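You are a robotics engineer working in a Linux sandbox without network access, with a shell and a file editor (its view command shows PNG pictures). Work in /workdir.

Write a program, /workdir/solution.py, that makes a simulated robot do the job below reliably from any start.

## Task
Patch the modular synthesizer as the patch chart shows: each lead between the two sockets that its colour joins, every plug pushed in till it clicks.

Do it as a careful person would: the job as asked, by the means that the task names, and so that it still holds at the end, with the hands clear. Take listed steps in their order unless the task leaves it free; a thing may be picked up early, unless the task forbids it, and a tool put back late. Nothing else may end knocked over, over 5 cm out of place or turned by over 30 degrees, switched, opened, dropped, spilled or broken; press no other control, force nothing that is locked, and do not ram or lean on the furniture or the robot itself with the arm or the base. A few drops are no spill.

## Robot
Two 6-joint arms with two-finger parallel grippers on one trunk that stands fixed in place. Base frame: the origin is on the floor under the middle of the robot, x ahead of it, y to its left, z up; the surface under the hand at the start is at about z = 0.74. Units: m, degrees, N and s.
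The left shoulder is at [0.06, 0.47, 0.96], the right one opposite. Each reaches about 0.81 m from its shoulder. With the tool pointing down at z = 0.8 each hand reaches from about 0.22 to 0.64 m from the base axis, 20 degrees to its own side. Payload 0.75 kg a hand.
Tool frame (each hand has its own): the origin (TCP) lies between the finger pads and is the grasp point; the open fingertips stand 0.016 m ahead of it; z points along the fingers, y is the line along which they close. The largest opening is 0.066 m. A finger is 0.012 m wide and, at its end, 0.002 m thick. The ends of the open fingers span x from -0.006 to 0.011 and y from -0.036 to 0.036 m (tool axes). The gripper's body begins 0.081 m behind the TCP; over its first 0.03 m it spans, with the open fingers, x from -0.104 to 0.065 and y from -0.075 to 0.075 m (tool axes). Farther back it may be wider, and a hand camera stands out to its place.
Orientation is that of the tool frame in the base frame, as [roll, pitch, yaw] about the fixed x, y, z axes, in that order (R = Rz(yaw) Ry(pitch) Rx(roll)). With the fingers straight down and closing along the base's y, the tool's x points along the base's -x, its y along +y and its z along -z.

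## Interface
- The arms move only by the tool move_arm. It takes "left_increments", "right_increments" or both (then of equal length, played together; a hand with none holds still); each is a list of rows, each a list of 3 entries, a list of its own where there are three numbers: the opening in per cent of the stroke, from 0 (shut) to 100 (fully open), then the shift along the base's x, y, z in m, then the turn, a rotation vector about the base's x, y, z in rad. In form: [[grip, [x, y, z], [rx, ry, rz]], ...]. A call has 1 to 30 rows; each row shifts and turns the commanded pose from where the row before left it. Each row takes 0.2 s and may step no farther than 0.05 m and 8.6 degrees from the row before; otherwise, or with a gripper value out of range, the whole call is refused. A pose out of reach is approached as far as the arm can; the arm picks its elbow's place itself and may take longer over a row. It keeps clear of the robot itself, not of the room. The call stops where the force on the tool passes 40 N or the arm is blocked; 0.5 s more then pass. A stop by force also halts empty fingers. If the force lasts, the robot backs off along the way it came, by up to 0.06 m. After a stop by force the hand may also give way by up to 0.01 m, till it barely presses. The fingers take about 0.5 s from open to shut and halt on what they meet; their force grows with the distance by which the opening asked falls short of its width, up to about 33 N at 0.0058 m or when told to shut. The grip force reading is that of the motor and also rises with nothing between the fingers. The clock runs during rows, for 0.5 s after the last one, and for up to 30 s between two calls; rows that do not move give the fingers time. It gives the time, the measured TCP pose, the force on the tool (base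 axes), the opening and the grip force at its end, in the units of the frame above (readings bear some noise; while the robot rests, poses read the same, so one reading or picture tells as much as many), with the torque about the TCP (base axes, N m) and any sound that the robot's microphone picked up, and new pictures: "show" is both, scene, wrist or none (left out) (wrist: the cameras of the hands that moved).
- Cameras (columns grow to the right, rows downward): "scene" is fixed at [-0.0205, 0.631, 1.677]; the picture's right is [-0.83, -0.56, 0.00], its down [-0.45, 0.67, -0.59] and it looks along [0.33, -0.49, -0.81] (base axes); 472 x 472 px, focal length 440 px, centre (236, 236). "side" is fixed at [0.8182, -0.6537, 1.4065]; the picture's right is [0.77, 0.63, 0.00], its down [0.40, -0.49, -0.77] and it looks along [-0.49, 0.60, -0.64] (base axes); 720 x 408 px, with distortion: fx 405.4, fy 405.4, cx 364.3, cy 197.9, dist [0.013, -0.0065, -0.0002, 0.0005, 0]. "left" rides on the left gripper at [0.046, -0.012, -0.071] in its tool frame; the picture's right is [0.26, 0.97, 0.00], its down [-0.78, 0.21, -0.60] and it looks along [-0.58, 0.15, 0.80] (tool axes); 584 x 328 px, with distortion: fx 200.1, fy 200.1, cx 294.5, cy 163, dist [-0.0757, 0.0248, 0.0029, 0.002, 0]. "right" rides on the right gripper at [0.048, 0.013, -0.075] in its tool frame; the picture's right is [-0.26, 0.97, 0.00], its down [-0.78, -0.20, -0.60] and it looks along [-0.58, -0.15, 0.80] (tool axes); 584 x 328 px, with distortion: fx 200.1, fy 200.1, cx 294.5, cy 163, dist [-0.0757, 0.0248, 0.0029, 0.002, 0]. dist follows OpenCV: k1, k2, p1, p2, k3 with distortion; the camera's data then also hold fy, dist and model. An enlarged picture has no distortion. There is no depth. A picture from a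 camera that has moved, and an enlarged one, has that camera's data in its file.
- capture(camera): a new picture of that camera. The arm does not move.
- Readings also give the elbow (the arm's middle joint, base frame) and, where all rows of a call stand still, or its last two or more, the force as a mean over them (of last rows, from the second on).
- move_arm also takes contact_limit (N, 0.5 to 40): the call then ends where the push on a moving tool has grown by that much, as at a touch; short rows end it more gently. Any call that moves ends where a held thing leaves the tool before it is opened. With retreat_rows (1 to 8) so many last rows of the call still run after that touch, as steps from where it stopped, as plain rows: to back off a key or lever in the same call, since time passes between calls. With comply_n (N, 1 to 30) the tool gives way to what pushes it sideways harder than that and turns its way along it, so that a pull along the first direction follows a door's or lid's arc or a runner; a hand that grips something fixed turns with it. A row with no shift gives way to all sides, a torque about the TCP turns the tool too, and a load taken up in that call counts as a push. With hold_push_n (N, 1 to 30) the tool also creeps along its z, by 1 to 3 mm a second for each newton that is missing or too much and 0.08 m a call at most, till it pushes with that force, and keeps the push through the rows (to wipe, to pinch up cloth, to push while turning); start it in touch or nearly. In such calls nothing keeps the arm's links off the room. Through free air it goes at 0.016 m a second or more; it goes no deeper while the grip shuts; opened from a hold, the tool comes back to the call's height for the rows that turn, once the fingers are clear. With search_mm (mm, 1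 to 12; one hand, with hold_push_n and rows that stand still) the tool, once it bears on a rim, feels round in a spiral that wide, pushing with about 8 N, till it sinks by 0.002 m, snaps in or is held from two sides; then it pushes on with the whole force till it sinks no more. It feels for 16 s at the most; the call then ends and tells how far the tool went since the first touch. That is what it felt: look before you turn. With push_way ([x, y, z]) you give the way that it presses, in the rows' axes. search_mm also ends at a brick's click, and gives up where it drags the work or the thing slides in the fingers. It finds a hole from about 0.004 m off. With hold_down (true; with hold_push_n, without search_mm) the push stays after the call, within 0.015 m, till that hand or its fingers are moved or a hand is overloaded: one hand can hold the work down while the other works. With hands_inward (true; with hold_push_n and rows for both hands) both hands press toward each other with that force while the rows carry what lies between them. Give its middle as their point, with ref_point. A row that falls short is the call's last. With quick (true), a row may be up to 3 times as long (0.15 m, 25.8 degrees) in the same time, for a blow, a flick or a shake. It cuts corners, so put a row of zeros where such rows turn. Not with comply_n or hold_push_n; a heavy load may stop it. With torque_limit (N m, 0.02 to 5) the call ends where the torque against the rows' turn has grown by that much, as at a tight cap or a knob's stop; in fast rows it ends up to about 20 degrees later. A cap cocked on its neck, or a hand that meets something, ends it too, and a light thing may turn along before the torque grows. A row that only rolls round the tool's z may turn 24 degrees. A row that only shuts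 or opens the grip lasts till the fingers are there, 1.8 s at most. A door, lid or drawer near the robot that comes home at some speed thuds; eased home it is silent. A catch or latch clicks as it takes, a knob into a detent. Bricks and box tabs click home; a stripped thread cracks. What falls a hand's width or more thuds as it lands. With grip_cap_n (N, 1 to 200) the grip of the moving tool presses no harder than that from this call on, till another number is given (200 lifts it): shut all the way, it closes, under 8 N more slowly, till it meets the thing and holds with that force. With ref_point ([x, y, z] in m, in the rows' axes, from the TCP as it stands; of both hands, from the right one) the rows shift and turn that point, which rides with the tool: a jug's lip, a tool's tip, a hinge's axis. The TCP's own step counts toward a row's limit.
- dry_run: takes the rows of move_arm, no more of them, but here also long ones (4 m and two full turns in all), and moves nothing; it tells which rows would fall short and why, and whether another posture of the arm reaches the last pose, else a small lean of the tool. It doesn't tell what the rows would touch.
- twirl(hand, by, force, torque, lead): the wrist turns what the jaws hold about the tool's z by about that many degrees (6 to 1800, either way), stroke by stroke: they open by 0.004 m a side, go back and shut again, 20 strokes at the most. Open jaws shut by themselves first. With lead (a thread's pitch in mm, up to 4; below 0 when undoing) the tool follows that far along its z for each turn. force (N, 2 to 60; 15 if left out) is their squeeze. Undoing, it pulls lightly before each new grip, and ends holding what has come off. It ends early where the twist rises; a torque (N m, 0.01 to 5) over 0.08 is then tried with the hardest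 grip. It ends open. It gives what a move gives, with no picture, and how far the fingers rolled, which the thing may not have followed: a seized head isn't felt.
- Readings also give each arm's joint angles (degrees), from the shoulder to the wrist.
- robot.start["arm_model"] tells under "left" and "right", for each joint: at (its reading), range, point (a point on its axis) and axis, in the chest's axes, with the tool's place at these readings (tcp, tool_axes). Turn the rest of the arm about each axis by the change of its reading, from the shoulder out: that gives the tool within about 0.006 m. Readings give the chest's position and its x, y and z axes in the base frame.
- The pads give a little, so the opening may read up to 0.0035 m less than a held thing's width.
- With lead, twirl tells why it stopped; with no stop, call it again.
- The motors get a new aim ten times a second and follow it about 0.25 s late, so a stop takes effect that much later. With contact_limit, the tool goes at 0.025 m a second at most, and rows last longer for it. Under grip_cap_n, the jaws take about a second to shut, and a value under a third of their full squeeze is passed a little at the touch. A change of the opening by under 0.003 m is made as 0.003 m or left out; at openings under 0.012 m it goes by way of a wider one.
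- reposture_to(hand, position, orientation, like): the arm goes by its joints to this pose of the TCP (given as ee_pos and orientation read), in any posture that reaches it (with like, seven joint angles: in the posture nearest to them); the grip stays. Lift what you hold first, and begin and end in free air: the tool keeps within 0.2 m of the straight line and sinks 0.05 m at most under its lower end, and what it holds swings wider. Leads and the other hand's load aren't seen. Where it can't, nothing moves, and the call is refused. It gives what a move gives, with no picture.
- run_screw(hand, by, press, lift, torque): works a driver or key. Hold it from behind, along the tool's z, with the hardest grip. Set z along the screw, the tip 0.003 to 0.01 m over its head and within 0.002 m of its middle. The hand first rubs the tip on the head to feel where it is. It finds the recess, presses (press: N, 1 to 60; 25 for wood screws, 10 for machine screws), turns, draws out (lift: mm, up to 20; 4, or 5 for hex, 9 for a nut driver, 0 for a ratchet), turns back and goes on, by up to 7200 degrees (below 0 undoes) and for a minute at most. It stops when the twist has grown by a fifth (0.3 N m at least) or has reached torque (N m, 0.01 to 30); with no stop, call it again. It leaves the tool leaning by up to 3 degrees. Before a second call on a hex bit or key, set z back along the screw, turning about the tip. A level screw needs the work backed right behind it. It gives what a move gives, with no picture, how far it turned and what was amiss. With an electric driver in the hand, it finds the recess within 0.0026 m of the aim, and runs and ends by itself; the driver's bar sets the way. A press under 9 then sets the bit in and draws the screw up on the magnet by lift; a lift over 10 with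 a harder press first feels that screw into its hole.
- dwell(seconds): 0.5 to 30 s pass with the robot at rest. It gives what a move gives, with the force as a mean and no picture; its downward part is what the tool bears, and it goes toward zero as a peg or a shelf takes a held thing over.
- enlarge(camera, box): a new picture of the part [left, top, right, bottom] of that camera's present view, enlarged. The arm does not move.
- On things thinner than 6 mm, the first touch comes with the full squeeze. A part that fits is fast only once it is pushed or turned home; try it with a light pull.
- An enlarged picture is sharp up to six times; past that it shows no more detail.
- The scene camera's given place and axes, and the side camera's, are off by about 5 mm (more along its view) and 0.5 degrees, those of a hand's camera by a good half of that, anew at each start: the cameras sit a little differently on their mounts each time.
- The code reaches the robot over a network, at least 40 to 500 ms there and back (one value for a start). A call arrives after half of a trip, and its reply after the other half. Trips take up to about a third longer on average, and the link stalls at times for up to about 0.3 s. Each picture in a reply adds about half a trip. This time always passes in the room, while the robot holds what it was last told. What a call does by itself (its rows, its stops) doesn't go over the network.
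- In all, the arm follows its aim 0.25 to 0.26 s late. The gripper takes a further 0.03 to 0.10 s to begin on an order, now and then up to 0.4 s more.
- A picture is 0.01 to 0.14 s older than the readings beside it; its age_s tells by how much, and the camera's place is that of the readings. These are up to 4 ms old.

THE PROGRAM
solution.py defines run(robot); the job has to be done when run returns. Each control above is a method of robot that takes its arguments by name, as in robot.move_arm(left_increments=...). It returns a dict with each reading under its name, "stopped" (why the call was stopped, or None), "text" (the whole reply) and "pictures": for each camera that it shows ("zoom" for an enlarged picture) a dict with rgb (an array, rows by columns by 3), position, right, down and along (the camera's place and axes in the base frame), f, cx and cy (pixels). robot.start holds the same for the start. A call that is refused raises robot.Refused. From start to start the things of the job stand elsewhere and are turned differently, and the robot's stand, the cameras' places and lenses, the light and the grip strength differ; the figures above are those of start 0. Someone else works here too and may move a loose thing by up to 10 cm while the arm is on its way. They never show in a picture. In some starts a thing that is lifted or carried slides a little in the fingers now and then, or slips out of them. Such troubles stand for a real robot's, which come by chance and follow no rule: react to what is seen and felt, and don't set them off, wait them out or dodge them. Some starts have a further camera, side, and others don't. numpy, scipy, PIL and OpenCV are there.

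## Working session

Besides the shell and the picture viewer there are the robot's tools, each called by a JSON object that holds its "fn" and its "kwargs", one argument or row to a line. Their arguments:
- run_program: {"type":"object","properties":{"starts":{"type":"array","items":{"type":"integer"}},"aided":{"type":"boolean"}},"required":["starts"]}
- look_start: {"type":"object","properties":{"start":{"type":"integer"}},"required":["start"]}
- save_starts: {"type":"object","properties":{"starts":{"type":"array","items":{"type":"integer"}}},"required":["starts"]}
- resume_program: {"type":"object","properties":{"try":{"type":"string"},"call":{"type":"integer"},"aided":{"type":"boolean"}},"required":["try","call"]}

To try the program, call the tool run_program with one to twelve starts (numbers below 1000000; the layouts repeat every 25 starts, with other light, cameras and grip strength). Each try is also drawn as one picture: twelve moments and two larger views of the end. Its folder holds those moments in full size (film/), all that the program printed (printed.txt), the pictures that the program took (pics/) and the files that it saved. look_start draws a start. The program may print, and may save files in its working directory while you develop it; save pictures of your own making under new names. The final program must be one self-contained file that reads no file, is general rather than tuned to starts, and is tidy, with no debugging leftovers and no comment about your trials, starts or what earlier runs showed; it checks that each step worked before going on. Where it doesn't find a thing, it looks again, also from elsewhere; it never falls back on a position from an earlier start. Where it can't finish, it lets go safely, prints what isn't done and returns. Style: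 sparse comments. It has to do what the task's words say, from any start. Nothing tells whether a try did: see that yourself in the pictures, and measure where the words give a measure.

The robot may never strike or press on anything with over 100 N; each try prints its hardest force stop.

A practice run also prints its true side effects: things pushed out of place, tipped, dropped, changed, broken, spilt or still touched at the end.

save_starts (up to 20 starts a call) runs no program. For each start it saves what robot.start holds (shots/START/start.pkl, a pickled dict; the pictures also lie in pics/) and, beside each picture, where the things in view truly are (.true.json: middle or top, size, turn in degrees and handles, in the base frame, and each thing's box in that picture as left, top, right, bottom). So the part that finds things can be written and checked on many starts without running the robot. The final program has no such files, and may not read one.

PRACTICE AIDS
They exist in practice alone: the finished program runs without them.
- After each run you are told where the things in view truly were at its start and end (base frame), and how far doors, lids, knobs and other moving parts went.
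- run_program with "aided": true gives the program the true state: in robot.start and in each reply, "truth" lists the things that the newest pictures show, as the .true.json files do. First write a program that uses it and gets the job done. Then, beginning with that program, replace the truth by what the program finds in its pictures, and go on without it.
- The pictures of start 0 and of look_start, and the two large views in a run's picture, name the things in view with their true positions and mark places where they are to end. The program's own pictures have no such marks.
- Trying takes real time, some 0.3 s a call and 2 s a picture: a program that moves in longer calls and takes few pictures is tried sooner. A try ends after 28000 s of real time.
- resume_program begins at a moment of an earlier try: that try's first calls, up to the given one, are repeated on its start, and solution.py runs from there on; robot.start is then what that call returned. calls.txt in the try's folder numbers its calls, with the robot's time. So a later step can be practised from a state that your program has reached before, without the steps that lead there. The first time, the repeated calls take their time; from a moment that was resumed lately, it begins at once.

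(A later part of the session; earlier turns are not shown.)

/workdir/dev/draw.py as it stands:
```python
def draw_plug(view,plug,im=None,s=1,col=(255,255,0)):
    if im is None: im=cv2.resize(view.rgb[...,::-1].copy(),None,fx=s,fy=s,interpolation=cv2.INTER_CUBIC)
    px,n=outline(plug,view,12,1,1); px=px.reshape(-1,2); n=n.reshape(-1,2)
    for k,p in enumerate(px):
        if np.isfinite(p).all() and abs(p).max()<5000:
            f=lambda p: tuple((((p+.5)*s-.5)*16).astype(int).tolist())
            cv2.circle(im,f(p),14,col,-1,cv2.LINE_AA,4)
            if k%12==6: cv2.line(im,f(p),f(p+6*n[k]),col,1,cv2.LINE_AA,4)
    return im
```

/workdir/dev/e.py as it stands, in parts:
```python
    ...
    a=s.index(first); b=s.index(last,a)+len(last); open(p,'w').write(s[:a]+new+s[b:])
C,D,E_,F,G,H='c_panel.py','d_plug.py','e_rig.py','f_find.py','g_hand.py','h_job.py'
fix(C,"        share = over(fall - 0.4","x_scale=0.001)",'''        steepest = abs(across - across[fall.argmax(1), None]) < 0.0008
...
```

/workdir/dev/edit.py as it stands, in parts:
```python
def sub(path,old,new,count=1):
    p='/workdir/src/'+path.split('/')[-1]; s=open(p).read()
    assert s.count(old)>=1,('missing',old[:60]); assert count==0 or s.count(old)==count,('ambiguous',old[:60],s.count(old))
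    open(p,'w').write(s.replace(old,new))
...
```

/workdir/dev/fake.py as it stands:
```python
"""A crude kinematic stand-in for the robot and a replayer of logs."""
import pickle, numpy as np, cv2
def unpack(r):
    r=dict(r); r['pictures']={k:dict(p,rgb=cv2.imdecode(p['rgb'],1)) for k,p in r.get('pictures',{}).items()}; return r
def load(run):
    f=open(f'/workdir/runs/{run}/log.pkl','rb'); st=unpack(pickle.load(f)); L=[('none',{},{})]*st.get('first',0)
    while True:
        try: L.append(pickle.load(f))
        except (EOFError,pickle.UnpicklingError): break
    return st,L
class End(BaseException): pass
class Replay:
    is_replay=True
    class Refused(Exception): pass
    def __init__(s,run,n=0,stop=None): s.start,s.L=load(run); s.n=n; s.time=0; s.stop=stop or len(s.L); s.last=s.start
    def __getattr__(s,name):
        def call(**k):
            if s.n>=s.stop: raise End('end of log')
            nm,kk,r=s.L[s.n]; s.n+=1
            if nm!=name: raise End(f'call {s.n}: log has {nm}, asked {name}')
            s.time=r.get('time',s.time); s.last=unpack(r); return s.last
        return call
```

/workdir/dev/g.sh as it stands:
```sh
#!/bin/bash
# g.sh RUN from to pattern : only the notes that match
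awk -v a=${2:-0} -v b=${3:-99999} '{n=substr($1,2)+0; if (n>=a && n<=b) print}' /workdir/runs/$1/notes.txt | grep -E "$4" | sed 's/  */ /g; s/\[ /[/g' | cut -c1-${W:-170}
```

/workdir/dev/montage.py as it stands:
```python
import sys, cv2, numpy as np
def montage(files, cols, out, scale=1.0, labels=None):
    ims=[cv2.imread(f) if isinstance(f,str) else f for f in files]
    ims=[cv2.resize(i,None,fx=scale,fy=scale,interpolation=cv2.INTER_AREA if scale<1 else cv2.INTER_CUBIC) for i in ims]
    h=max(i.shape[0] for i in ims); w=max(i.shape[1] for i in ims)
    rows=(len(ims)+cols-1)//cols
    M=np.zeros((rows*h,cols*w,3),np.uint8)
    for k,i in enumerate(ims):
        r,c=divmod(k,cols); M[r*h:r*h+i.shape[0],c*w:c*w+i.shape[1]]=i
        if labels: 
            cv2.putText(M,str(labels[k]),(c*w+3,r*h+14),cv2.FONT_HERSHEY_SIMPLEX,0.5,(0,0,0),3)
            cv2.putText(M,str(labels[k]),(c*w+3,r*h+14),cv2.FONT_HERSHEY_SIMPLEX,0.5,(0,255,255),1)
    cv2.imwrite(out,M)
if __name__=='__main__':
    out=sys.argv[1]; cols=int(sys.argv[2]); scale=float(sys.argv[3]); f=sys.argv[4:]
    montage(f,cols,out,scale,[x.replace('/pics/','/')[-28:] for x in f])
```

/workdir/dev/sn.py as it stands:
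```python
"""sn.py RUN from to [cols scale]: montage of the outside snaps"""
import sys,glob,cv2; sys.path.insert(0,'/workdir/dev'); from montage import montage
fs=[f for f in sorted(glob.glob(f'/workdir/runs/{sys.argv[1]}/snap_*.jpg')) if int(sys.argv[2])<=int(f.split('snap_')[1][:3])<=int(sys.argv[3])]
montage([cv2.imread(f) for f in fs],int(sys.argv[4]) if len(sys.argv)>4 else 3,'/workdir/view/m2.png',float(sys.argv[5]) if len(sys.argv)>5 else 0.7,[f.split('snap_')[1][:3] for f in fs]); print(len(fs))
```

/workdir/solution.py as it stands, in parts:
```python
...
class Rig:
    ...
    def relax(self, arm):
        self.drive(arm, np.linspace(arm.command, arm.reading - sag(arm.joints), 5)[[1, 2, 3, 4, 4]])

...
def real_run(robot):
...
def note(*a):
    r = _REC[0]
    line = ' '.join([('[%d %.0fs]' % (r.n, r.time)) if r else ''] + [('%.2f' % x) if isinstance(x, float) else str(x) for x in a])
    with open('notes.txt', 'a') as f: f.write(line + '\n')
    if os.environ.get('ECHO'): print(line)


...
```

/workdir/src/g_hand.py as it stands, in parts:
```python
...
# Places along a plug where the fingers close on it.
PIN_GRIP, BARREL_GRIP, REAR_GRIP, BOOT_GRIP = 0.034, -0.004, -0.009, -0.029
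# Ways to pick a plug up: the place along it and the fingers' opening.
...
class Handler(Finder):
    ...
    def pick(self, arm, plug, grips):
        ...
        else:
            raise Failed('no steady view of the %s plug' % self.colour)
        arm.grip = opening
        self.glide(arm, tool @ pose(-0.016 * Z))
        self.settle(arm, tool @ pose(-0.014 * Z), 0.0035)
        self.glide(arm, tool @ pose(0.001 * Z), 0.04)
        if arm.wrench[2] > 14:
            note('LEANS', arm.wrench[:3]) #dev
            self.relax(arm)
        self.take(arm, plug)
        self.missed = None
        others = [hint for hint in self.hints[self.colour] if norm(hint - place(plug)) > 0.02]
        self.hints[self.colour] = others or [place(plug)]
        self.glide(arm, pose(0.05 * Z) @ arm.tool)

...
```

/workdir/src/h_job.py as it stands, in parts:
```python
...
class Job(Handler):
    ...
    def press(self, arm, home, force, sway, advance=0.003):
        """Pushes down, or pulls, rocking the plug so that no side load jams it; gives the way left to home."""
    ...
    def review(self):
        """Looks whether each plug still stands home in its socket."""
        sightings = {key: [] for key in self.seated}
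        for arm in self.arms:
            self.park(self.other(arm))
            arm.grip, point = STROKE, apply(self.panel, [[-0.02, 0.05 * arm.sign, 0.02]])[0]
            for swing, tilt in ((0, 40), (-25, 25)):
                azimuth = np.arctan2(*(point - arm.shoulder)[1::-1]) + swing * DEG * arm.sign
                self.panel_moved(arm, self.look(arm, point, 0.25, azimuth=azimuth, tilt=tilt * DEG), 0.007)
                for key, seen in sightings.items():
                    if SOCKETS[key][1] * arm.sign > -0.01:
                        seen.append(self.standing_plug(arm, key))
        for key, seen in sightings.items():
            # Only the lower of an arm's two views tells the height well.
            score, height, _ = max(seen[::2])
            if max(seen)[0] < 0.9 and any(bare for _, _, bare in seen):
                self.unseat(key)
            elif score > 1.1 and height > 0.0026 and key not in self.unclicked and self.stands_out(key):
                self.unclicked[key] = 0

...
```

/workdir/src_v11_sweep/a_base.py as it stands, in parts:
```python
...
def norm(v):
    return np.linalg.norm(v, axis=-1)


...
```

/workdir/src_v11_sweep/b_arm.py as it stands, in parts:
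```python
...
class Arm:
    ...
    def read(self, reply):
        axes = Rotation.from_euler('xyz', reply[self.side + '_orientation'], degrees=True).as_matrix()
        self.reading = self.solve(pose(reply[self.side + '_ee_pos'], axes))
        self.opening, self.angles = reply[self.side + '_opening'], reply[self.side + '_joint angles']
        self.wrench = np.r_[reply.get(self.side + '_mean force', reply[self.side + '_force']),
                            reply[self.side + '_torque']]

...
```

```bash
cd /workdir/dev; export OMP_NUM_THREADS=1; cat harness.py | cut -c1-220 | head -50; python3 - <<'E'
from lib import *
st,L=load('036_start305')
for i in (188,200,380,492):
    r=L[i-1][2]; print(i,L[i-1][0],[k for k in r if k not in ('text',) and not k.startswith(('left','right'))], str(r.get('truth'))[:300])
E
```

```text
# ======== development harness ========
import pickle, time, traceback, os
np.set_printoptions(precision=2, suppress=True, linewidth=220)


def _pack(reply):
    out = dict(reply)
    out['pictures'] = {k: dict(p, rgb=cv2.imencode('.png', np.ascontiguousarray(p['rgb']))[1]) for k, p in reply.get('pictures', {}).items()}
    return out


class Recorder:
    def __init__(self, robot):
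        self.inner, self.start, self.Refused, self.n, self.time = robot, robot.start, robot.Refused, globals().get('FIRST', 0), 0
        self.file = open('log.pkl', 'wb'); pickle.dump(dict(_pack(robot.start), first=self.n), self.file)
        self.last = robot.start

    def __getattr__(self, name):
        def call(**k):
            r = getattr(self.inner, name)(**k); self.n += 1
            pickle.dump((name, k, _pack(r)), self.file); self.file.flush()
            self.time = r.get('time', self.time); self.last = r
            x = [l for l in r['text'].split('\n') if not l.startswith(('left_', 'right_', 'chest', 'time', 'left joints', 'right joints', 'truth'))]
            if x and name == 'move_arm': note('#', r['stopped'], [l[:400] for l in x])
            return r
        return call


_REC = [None]
def note(*a):
    r = _REC[0]
    line = ' '.join([('[%d %.0fs]' % (r.n, r.time)) if r else ''] + [('%.2f' % x) if isinstance(x, float) else str(x) for x in a])
    with open('notes.txt', 'a') as f: f.write(line + '\n')
    if os.environ.get('ECHO'): print(line)


def checkpoint(job):
    if not hasattr(job.robot, 'file'): return
    r = job.robot; job.robot = None
    pickle.dump({k: v for k, v in job.__dict__.items()} if False else _plain(job), open('state_%d.pkl' % r.n, 'wb')); job.robot = r
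    note('checkpoint')


def _plain(x, memo=None):
    memo = {} if memo is None else memo
    if id(x) in memo: return memo[id(x)]
    if type(x).__module__ == Rig.__module__:
        out = memo[id(x)] = {'__class__': type(x).__name__}
188 move_arm ['stopped', 'time', 'chest position', 'chest axes', 'truth', 'pictures'] [{'name': 'red synthesizer lead', 'centre': [0.547, 0.02, 0.888], 'corners': [[0.495, 0.118, 0.891], [0.578, -0.053, 0.896], [0.613, -0.034, 0.871], [0.496, 0.12, 0.877]], 'top_z': 0.909}, {'name': 'red synthesizer plug', 'centre': [0.51, 0.057, 0.808], 'size': [0.015, 0.015, 0.076], 'yaw': -157.0, 
200 move_arm ['stopped', 'time', 'chest position', 'chest axes', 'truth', 'pictures'] [{'name': 'red synthesizer lead', 'centre': [0.542, 0.019, 0.85], 'corners': [[0.493, 0.12, 0.86], [0.57, -0.055, 0.839], [0.593, -0.037, 0.805], [0.495, 0.122, 0.846]], 'top_z': 0.882}, {'name': 'red synthesizer plug', 'centre': [0.51, 0.057, 0.808], 'size': [0.015, 0.015, 0.076], 'yaw': -157.0, 't
380 reposture_to ['stopped', 'time', 'chest position', 'chest axes', 'stops so far', 'truth', 'pictures'] [{'name': 'red synthesizer lead', 'centre': [0.543, 0.019, 0.85], 'corners': [[0.494, 0.119, 0.86], [0.57, -0.055, 0.839], [0.595, -0.034, 0.804], [0.496, 0.121, 0.846]], 'top_z': 0.882}, {'name': 'red synthesizer plug', 'centre': [0.51, 0.057, 0.808], 'size': [0.015, 0.015, 0.076], 'yaw': -157.0, '
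492 enlarge ['stopped', '2.81 times; it has an f, cx and cy of its own', 'truth', 'pictures'] [{'name': 'red synthesizer lead', 'centre': [0.543, 0.019, 0.85], 'corners': [[0.494, 0.119, 0.86], [0.57, -0.055, 0.839], [0.595, -0.034, 0.804], [0.496, 0.121, 0.846]], 'top_z': 0.882}, {'name': 'red synthesizer plug', 'centre': [0.51, 0.057, 0.808], 'size': [0.015, 0.015, 0.076], 'yaw': -157.0, '
```

```bash
cd /workdir/dev; export OMP_NUM_THREADS=1; cat > tz.py <<'E'
from lib import *
run=sys.argv[1]; x,y=map(float,sys.argv[2:4])
st,L=load(run); last=None
for i,(n,k,r) in enumerate(L,1):
    for t in r.get('truth') or []:
        if 'plug' in t['name'] and norm(np.array(t['centre'][:2])-[x,y])<0.012 and t['centre'][2]<0.83:
            m=(t['centre'][2],t.get('top_z'))
            if m!=last: print(i,m,end='; '); last=m
print()
E
python3 tz.py 036_start305 0.496 0.121; python3 tz.py 036_start305 0.51 0.057;  W=150 ./g.sh 036_start305 186 198 '.' | cut -c1-170; python3 sn.py 2>&1 | tail -2; cat pics.py | head -20
```

```text
190 (0.829, None); 191 (0.822, None); 192 (0.818, None); 193 (0.81, None); 
160 (0.827, None); 161 (0.82, None); 162 (0.811, None); 163 (0.808, None); 
[186 414s] in hand left [6.9 0.08 6.97] 25.81 along -0.47 score 1.71 13.70
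[186 414s] ring [0.24 -0.15 0. ] 0.85 tip [3.08 0.9 9.03]
[187 416s] miss left [-0.84 0.7 -1.67] [-0.04 0.2 0.03 -0.16 -0.17 0.35] [0.7 -1.2 2.5]
[188 417s] miss left [1.46 -0.39 1.06] [-0.02 -0.17 0.1 0.35 -0.35 0.04] [0.1 1.7 1.4]
[189 418s] miss left [-0.62 0.15 -1.32] [0.04 0.05 0.31 -0.21 -0.6 0.36] [1.2 0.8 2.5]
[189 418s] down [0.07 0.13 28.45] [1.2 0.8 2.5]
[190 421s] press 2.50 [-0.79 0.41 22.2 ] [4.4 -2.9 2.3] 3
[191 424s] press 7 [-2.08 1.16 14.44] [-1.7 0.8 5.8] 3
[192 427s] press 12 [-0.54 0.7 10.63] [-3.4 2. 15.6] 3
[193 430s] # None ['heard: snap']
[193 430s] press 17 [-1.06 0.99 1.44] [4.2 -3.9 15. ] 4
[194 432s] rebound 0.40 17
[196 434s] miss left [-0.06 0.63 2.33] [-0.17 -0.46 0.43 0.46 -0.23 -0.37] [7. -5.5 -2.4]
[197 438s] miss left [2.49 -1.23 0.21] [0.1 0.21 -0.45 0.19 -0.02 0.24] [0.9 -0.3 -3.9]
[198 438s] checkpoint
                                                     ~~~~~~~~^^^
IndexError: list index out of range
"""python3 dev/pics.py run first last [cols scale] : montage of the pictures of those calls"""
import sys; sys.path.insert(0,'/workdir/dev')
from fake import *; from montage import montage
st,L=load(sys.argv[1]); sel=[]
for part in sys.argv[2].split(','):
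    a,_,b=part.partition('-'); sel+=range(int(a),int(b or a)+1)
ims=[];lab=[]
for i in sel:
    if i>len(L): break
    n,k,r=L[i-1]
    for c,p in unpack(r)['pictures'].items():
        im=p['rgb'][...,::-1].copy()
        if im.shape[0]>330: im=cv2.resize(im,None,fx=328/im.shape[0],fy=328/im.shape[0],interpolation=cv2.INTER_AREA)
        ims.append(im[:,:584]); lab.append(f"{i} {k.get('camera',c)}")
montage(ims,int(sys.argv[3]) if len(sys.argv)>3 else 3,'/workdir/view/m1.png',float(sys.argv[4]) if len(sys.argv)>4 else 0.8,lab)
```

```bash
cd /workdir/dev; export OMP_NUM_THREADS=1; python3 pics.py 036_start305 186,193-198,491,492,499 3 1.0; grep -h -A1 "heard: snap" ../runs/036_*/notes.txt | grep press | sed -E 's/.*press ([0-9.]+) \[ *([-0-9.]+) +([-0-9.]+) +([-0-9.]+) *\].*/\1 \4/' | sort -k2 -n | awk '{a[NR]=$0} END{print NR; for(i=1;i<=NR;i+=int(NR/12)) printf "%s; ", a[i]; print ""; for(i=NR-7;i<=NR;i++) printf "%s; ", a[i]}'
```

```text
120
25 -6.2; 23 -1.54; 17 -1.16; 17 -1.; 20 -0.7; 17 -0.53; 20 -0.26; 23 0.06; 17 0.19; 12 0.48; 12 0.69; 17 0.99; 
17 1.03; 17 1.18; 12 1.26; 12 1.27; 12 1.28; 17 1.42; 17 1.44; 17 1.51; 
```

View /workdir/view/m1.png

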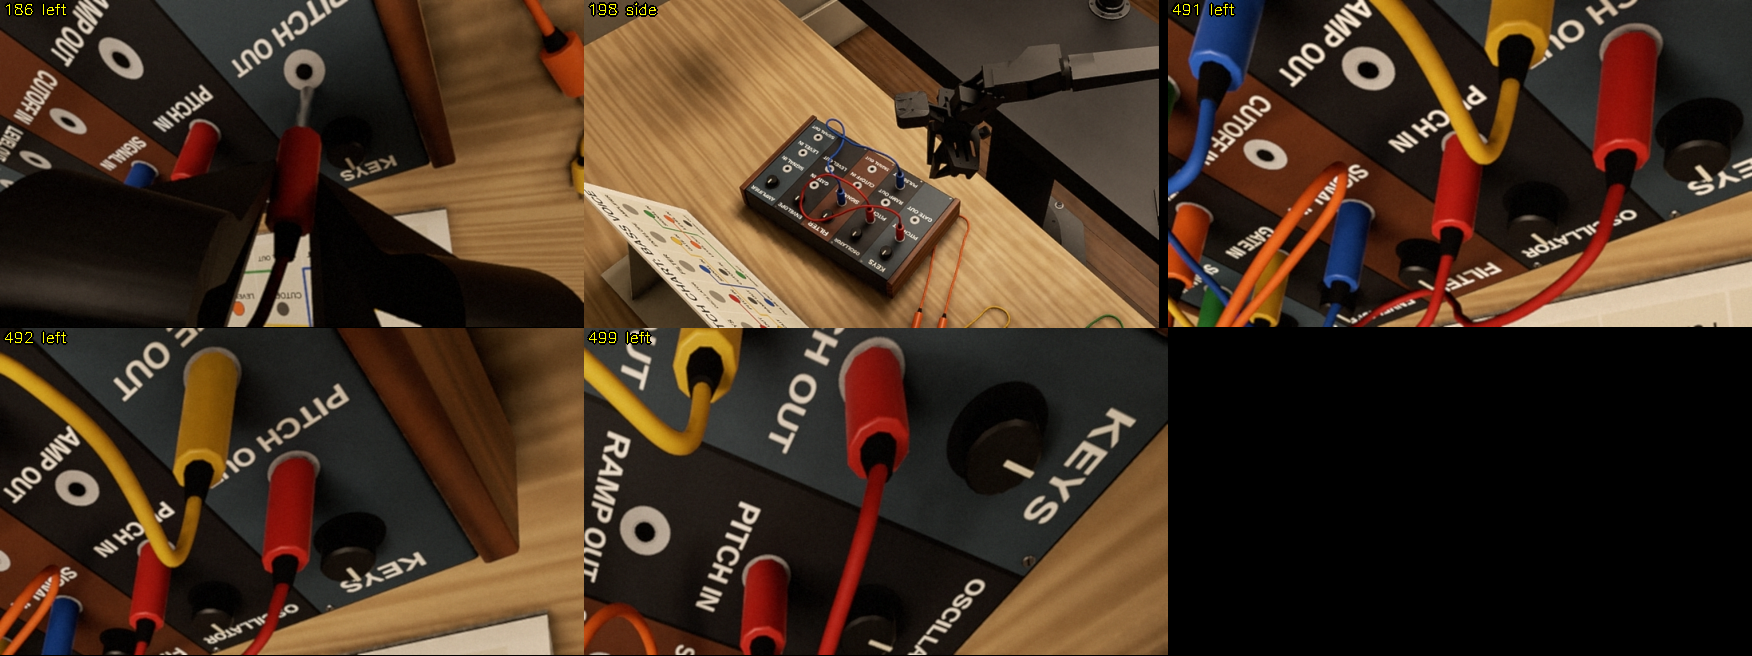

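```bash
cd /workdir/dev; export OMP_NUM_THREADS=1; for r in 318 324 305; do n=$(grep "missed the plug" ../runs/036_start$r/notes.txt | head -1 | sed -E 's/^\[([0-9]+).*/\1/'); echo "== $r $n"; W=170 ./g.sh 036_start$r $((n-10)) $((n+12)) 'close|gripped|pick plan|raised|LEANS|find|TROUBLE|spot' | cut -c1-160; done
```

```text
== 318 401
[393 853s] spot orange [560.24 225.08 746.4 ] [0.97 0.25 0.04] 1.01
[393 853s] spot orange [551.53 270.49 746.36] [0.99 0.14 -0.01] 1.08
[393 853s] find orange [0.54 0.26 0.75] [array([560.24, 225.08, 746.4 ]), array([551.53, 270.49, 746.36])] 0
[393 853s] pick plan left [-3.5 -98.53] [11.58 -27.19] 0.03 0.32 6 [-25.1 65.64 50.32 -7.23 66.8 -36.28]
[393 853s] pick plan left [-0. -85.61] [9.22 -28.14] 0.03 0.17 17 [-24.25 56.24 69.24 2.44 51.54 -34.05]
[393 853s] pick plan right [48.28 -54.73] [35.59 -26.55] 0.03 55.33 6 [53.68 98.1 -14.69 13.45 23.95 45.16]
[393 853s] pick plan right [53.13 -53.35] [20.09 -32.45] 0.03 79.49 17 [58.37 98.74 -31.64 -6.49 20.75 73.94]
[393 853s] pick plan left [-3.76 -98.44] [11.29 -27.38] 0.03 0.32 0 [-25.06 65.46 50.76 -7.41 66.33 -36.1 ]
[395 856s] raised [0.6 0.27]
[395 856s] pick plan left [-2.44 -96.98] [10.5 -26.64] 0.03 0.27 29 [-25.28 66.38 48.84 -6.23 68.68 -33.83]
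[395 856s] close [559.66 225.45 746.42] 739.04 [0.98 0.19 0.01] 1.20 plan 0.27 27.00
[399 862s] gripped left 13.20 [-21.48 0.18 8.79]
[401 865s] TROUBLE the left hand missed the plug
[405 871s] spot orange [559.78 224.92 746.4 ] [0.98 0.18 -0.01] 1.05
[405 871s] spot orange [551.16 270.33 746.28] [0.99 0.15 -0.03] 1.06
[405 871s] find orange [0.56 0.24 0.75] [array([551.16, 270.33, 746.28])] 0
[405 871s] pick plan left [-0.01 -86.25] [10.42 32.98] 0.02 0.20 15 [-20.61 67.06 47.23 1.17 63.8 -29.45]
[405 871s] pick plan right [53.4 -51.09] [24.95 -13.26] 0.03 85.68 15 [57.74 98.64 -34.58 -10. 20.45 77.54]
[405 871s] pick plan left [-0. -87.63] [10.38 33.48] 0.02 0.21 0 [-20.33 68.22 44.88 0.42 66.19 -28.84]
[407 874s] raised [0.94 0.4 ]
[407 874s] pick plan left [-0.03 -87.2 ] [8.62 35.14] 0.02 0.15 0 [-20.8 66.08 49.26 2.15 61.2 -29.88]
[407 874s] close [550.6 270.79 746.57] 739.04 [0.99 0.14 0.02] 1.11 plan 0.15 22.00
[411 880s] gripped left 4.80 [38.21 0.84 7.93]
== 324 63
[55 148s] spot blue [409.09 -403.78 747.17] [0.24 -0.97 -0.03] 1.09
[55 148s] find blue [0.44 -0.46 0.75] [array([409.09, -403.78, 747.17])] 0
[55 148s] pick plan right [0.18 -90.11] [10.52 36.65] 0.01 0.81 110 [3.22 37.78 107.1 3.16 35.32 77.02]
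[55 148s] pick plan right [-0.02 -91.18] [10.34 34.48] 0.02 0.25 0 [2.97 37.95 106.86 4.86 35.84 75.4 ]
[57 152s] raised [9.06 0.31]
[57 152s] pick plan right [0.23 -86.93] [11.89 35.99] 0.01 0.94 139 [3.03 37.81 107.06 3.37 35.48 71.64]
[57 152s] close [405.59 -406.2 747.83] 740.05 [0.32 -0.94 -0.09] 1.06 plan 0.94 14.00
[59 156s] LEANS [-10. -2.5 18. ]
[61 158s] gripped right 0.00 [41.4 1.03 14.45]
[63 161s] TROUBLE the right hand missed the plug
== 305 389
[381 820s] spot orange [560.32 249.63 745.84] [0.81 0.58 -0.02] 0.80
[382 820s] spot zoomed [559.67 250.51 745.89] [0.82 0.57 0.01] 1.09
[382 820s] spot orange [440.03 118.98 745.82] [0.89 0.45 -0.01] 0.21
[382 820s] find orange [0.54 0.3 0.75] [array([559.67, 250.51, 745.89])] 1
[382 820s] pick plan left [-0.66 -91.48] [9.96 -28.28] 0.03 0.22 219 [-25.62 62.34 56.94 -1.06 60.49 -60.18]
[382 820s] pick plan right [29.66 -34.18] [24.52 -35.41] 0.03 68.30 219 [56.67 99.2 -19.84 -8.28 19.5 43.57]
[382 820s] pick plan left [-0.87 -91.71] [10.1 -29.35] 0.03 0.23 0 [-25.6 62.18 57.25 -1.41 60.27 -59.98]
[384 825s] raised [1.57 0.59]
[384 825s] pick plan left [-0.01 -92.55] [9.34 -26.91] 0.03 0.21 214 [-25.22 63.41 54.88 -1.72 62.6 -59.21]
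[384 825s] close [560.26 250.56 746.09] 738.56 [0.82 0.57 0.01] 1.10 plan 0.21 27.00
[387 830s] gripped left 10.40 [-22.99 0.85 9.09]
[389 832s] TROUBLE the left hand missed the plug
[393 840s] spot orange [561.54 248.99 745.72] [0.82 0.57 -0.01] 0.96
[393 840s] spot orange [544.93 267.34 745.83] [0.92 0.38 -0.02] 1.02
[393 840s] find orange [0.56 0.26 0.75] [array([544.93, 267.34, 745.83])] 0
[393 840s] pick plan left [0.02 -84.28] [10.42 33.74] 0.02 0.21 92 [-21.09 64.01 53.59 3.55 59.28 -45.45]
[393 840s] pick plan right [48.36 -40.27] [32.88 -12.73] 0.03 80.12 92 [57.43 99.23 -26.89 -6.33 17.44 63.62]
[393 840s] pick plan left [0.08 -86.51] [10.25 33.07] 0.02 0.21 0 [-20.56 65.18 51.18 1.74 62.12 -43.99]
[395 845s] raised [1.76 0.48]
[395 845s] pick plan left [-0.06 -90.34] [8.54 36.17] 0.02 0.17 117 [-19.92 66.48 48.51 0.41 64.49 -42.08]
[395 845s] close [544.58 267.59 746.21] 738.56 [0.93 0.37 0.02] 1.14 plan 0.17 22.00
[399 851s] gripped left 4.80 [39.3 0.49 9.13]
```

```bash
cd /workdir/dev; grep -n "BOOT_END\|BARREL_END =" ../src/d_plug.py | head -5; python3 - <<'E'
import glob,re
import numpy as np
for f in sorted(glob.glob('/workdir/runs/03[0-6]_*/notes.txt')):
    L=open(f).read().split('\n'); last=None
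    for i,l in enumerate(L):
        if 'pick plan' in l: last=l
        if 'gripped' in l and last:
            m=re.findall(r'-?\d+\.?\d*(?:e[-+]\d+)?',last.split('pick plan')[1]); g=re.findall(r'-?\d+\.?\d*',l.split('gripped')[1])
            if float(m[3])<-20: print(f.split('/')[-2][:3]+f.split('/')[-2][9:],'ang %.0f al %.1f op %s x %.1f z %.1f'%(float(m[1]),float(m[3]),g[0],float(g[1]),float(g[3])),end=' | ')
            last=None
E
```

```text
6:BARREL_RADIUS, BARREL_END, PIN_RADIUS, TIP, BOOT_END = 0.00725, 0.018, 0.003175, 0.048, -0.0285
10:HANGING = CORD + TIP - BOOT_END
21:    return place(plug) + BOOT_END * axis(plug)
25:    return apply(plug, np.outer([BOOT_END, TIP], Z))
03031 ang -80 al -27.8 op 6.70 x -23.4 z 16.3 | 03032 ang -75 al -28.8 op 6.60 x -23.5 z 19.4 | 0306 ang -79 al -28.1 op 7.20 x -22.6 z 15.7 | 0307 ang -75 al -28.1 op 6.70 x -23.7 z 19.2 | 03081 ang -79 al -27.9 op 6.20 x -25.0 z 15.6 | 03082 ang -74 al -27.9 op 6.40 x -23.3 z 18.7 | 03131 ang -79 al -27.7 op 6.70 x -23.5 z 15.9 | 0316 ang -79 al -27.8 op 6.50 x -24.0 z 15.9 | 0317 ang -74 al -28.0 op 6.70 x -23.2 z 19.1 | 03182 ang -74 al -27.7 op 6.40 x -23.6 z 19.7 | 032151 ang -90 al -27.5 op 6.80 x -23.1 z 9.7 | 032153 ang -96 al -26.9 op 6.30 x -22.8 z 7.4 | 032153 ang -94 al -27.0 op 6.90 x -22.0 z 13.1 | 032154 ang -68 al -25.5 op 0.00 x -17.8 z 26.5 | 032154 ang -67 al -26.9 op 5.50 x -18.4 z 28.7 | 032154 ang -68 al -28.5 op 5.50 x -21.7 z 27.8 | 032156 ang -79 al -27.2 op 6.90 x -23.2 z 15.9 | 032157 ang -73 al -28.2 op 6.40 x -21.8 z 19.7 | 034156 ang -79 al -28.1 op 6.70 x -23.2 z 17.3 | 034206 ang -78 al -27.8 op 6.50 x -24.4 z 16.3 | 03431 ang -78 al -27.6 op 6.70 x -23.2 z 16.0 | 03432 ang -74 al -27.7 op 6.60 x -23.8 z 19.2 | 0346 ang -78 al -27.7 op 7.20 x -21.9 z 16.9 |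 0347 ang -75 al -27.8 op 6.90 x -22.8 z 19.7 | 035206 ang -79 al -27.6 op 6.40 x -25.0 z 15.5 | 035207 ang -74 al -28.1 op 6.90 x -21.7 z 21.4 | 03531 ang -78 al -27.4 op 6.70 x -23.5 z 16.5 | 03532 ang -75 al -28.1 op 6.80 x -22.8 z 20.1 | 0356 ang -79 al -28.0 op 6.80 x -23.6 z 15.9 | 0357 ang -76 al -28.2 op 6.70 x -23.2 z 18.4 | 03581 ang -78 al -27.8 op 6.20 x -24.7 z 16.0 | 036305 ang -93 al -26.9 op 10.40 x -23.0 z 9.1 | 036306 ang -80 al -27.3 op 6.60 x -21.6 z 15.6 | 036317 ang -84 al -27.1 op 6.30 x -25.8 z 14.3 | 036318 ang -97 al -26.6 op 13.20 x -21.5 z 8.8 | 
```

```bash
cd /workdir/dev; export OMP_NUM_THREADS=1
python3 - <<'E'
from edit import *
sub('g_hand.py',"0.034, -0.004, -0.009, -0.029","0.034, -0.004, -0.009, -0.03")
sub('h_job.py',"""                    break
            self.relax(arm)
            rebound""","""                    break
            # The click comes a little before the bottom, where a long stroke may have spent its force.
            if self.clicks > clicks and before - left > 0.003:
                left = self.press(arm, home, force, 2, 0.001)
            self.relax(arm)
            rebound""")
sub('h_job.py',"height > 0.0026 and","height > 0.0022 and")
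E
cd ..; cat > dev/x14b.py <<'E'
MOST_TIME = 2100
def experiment(robot):
    real_run(robot); print('time',robot.time); note('DONE')
    p=robot.capture(camera='side' if 'side' in _CAMS else 'scene')
E
python3 dev/build.py dev/x14b.py; python3 -m py_compile solution.py && echo ok; rm -rf __pycache__; awk 'length>120 && !/#dev/' src/*.py; cp -r src src_v12
```

```text
2143 lines
ok
```

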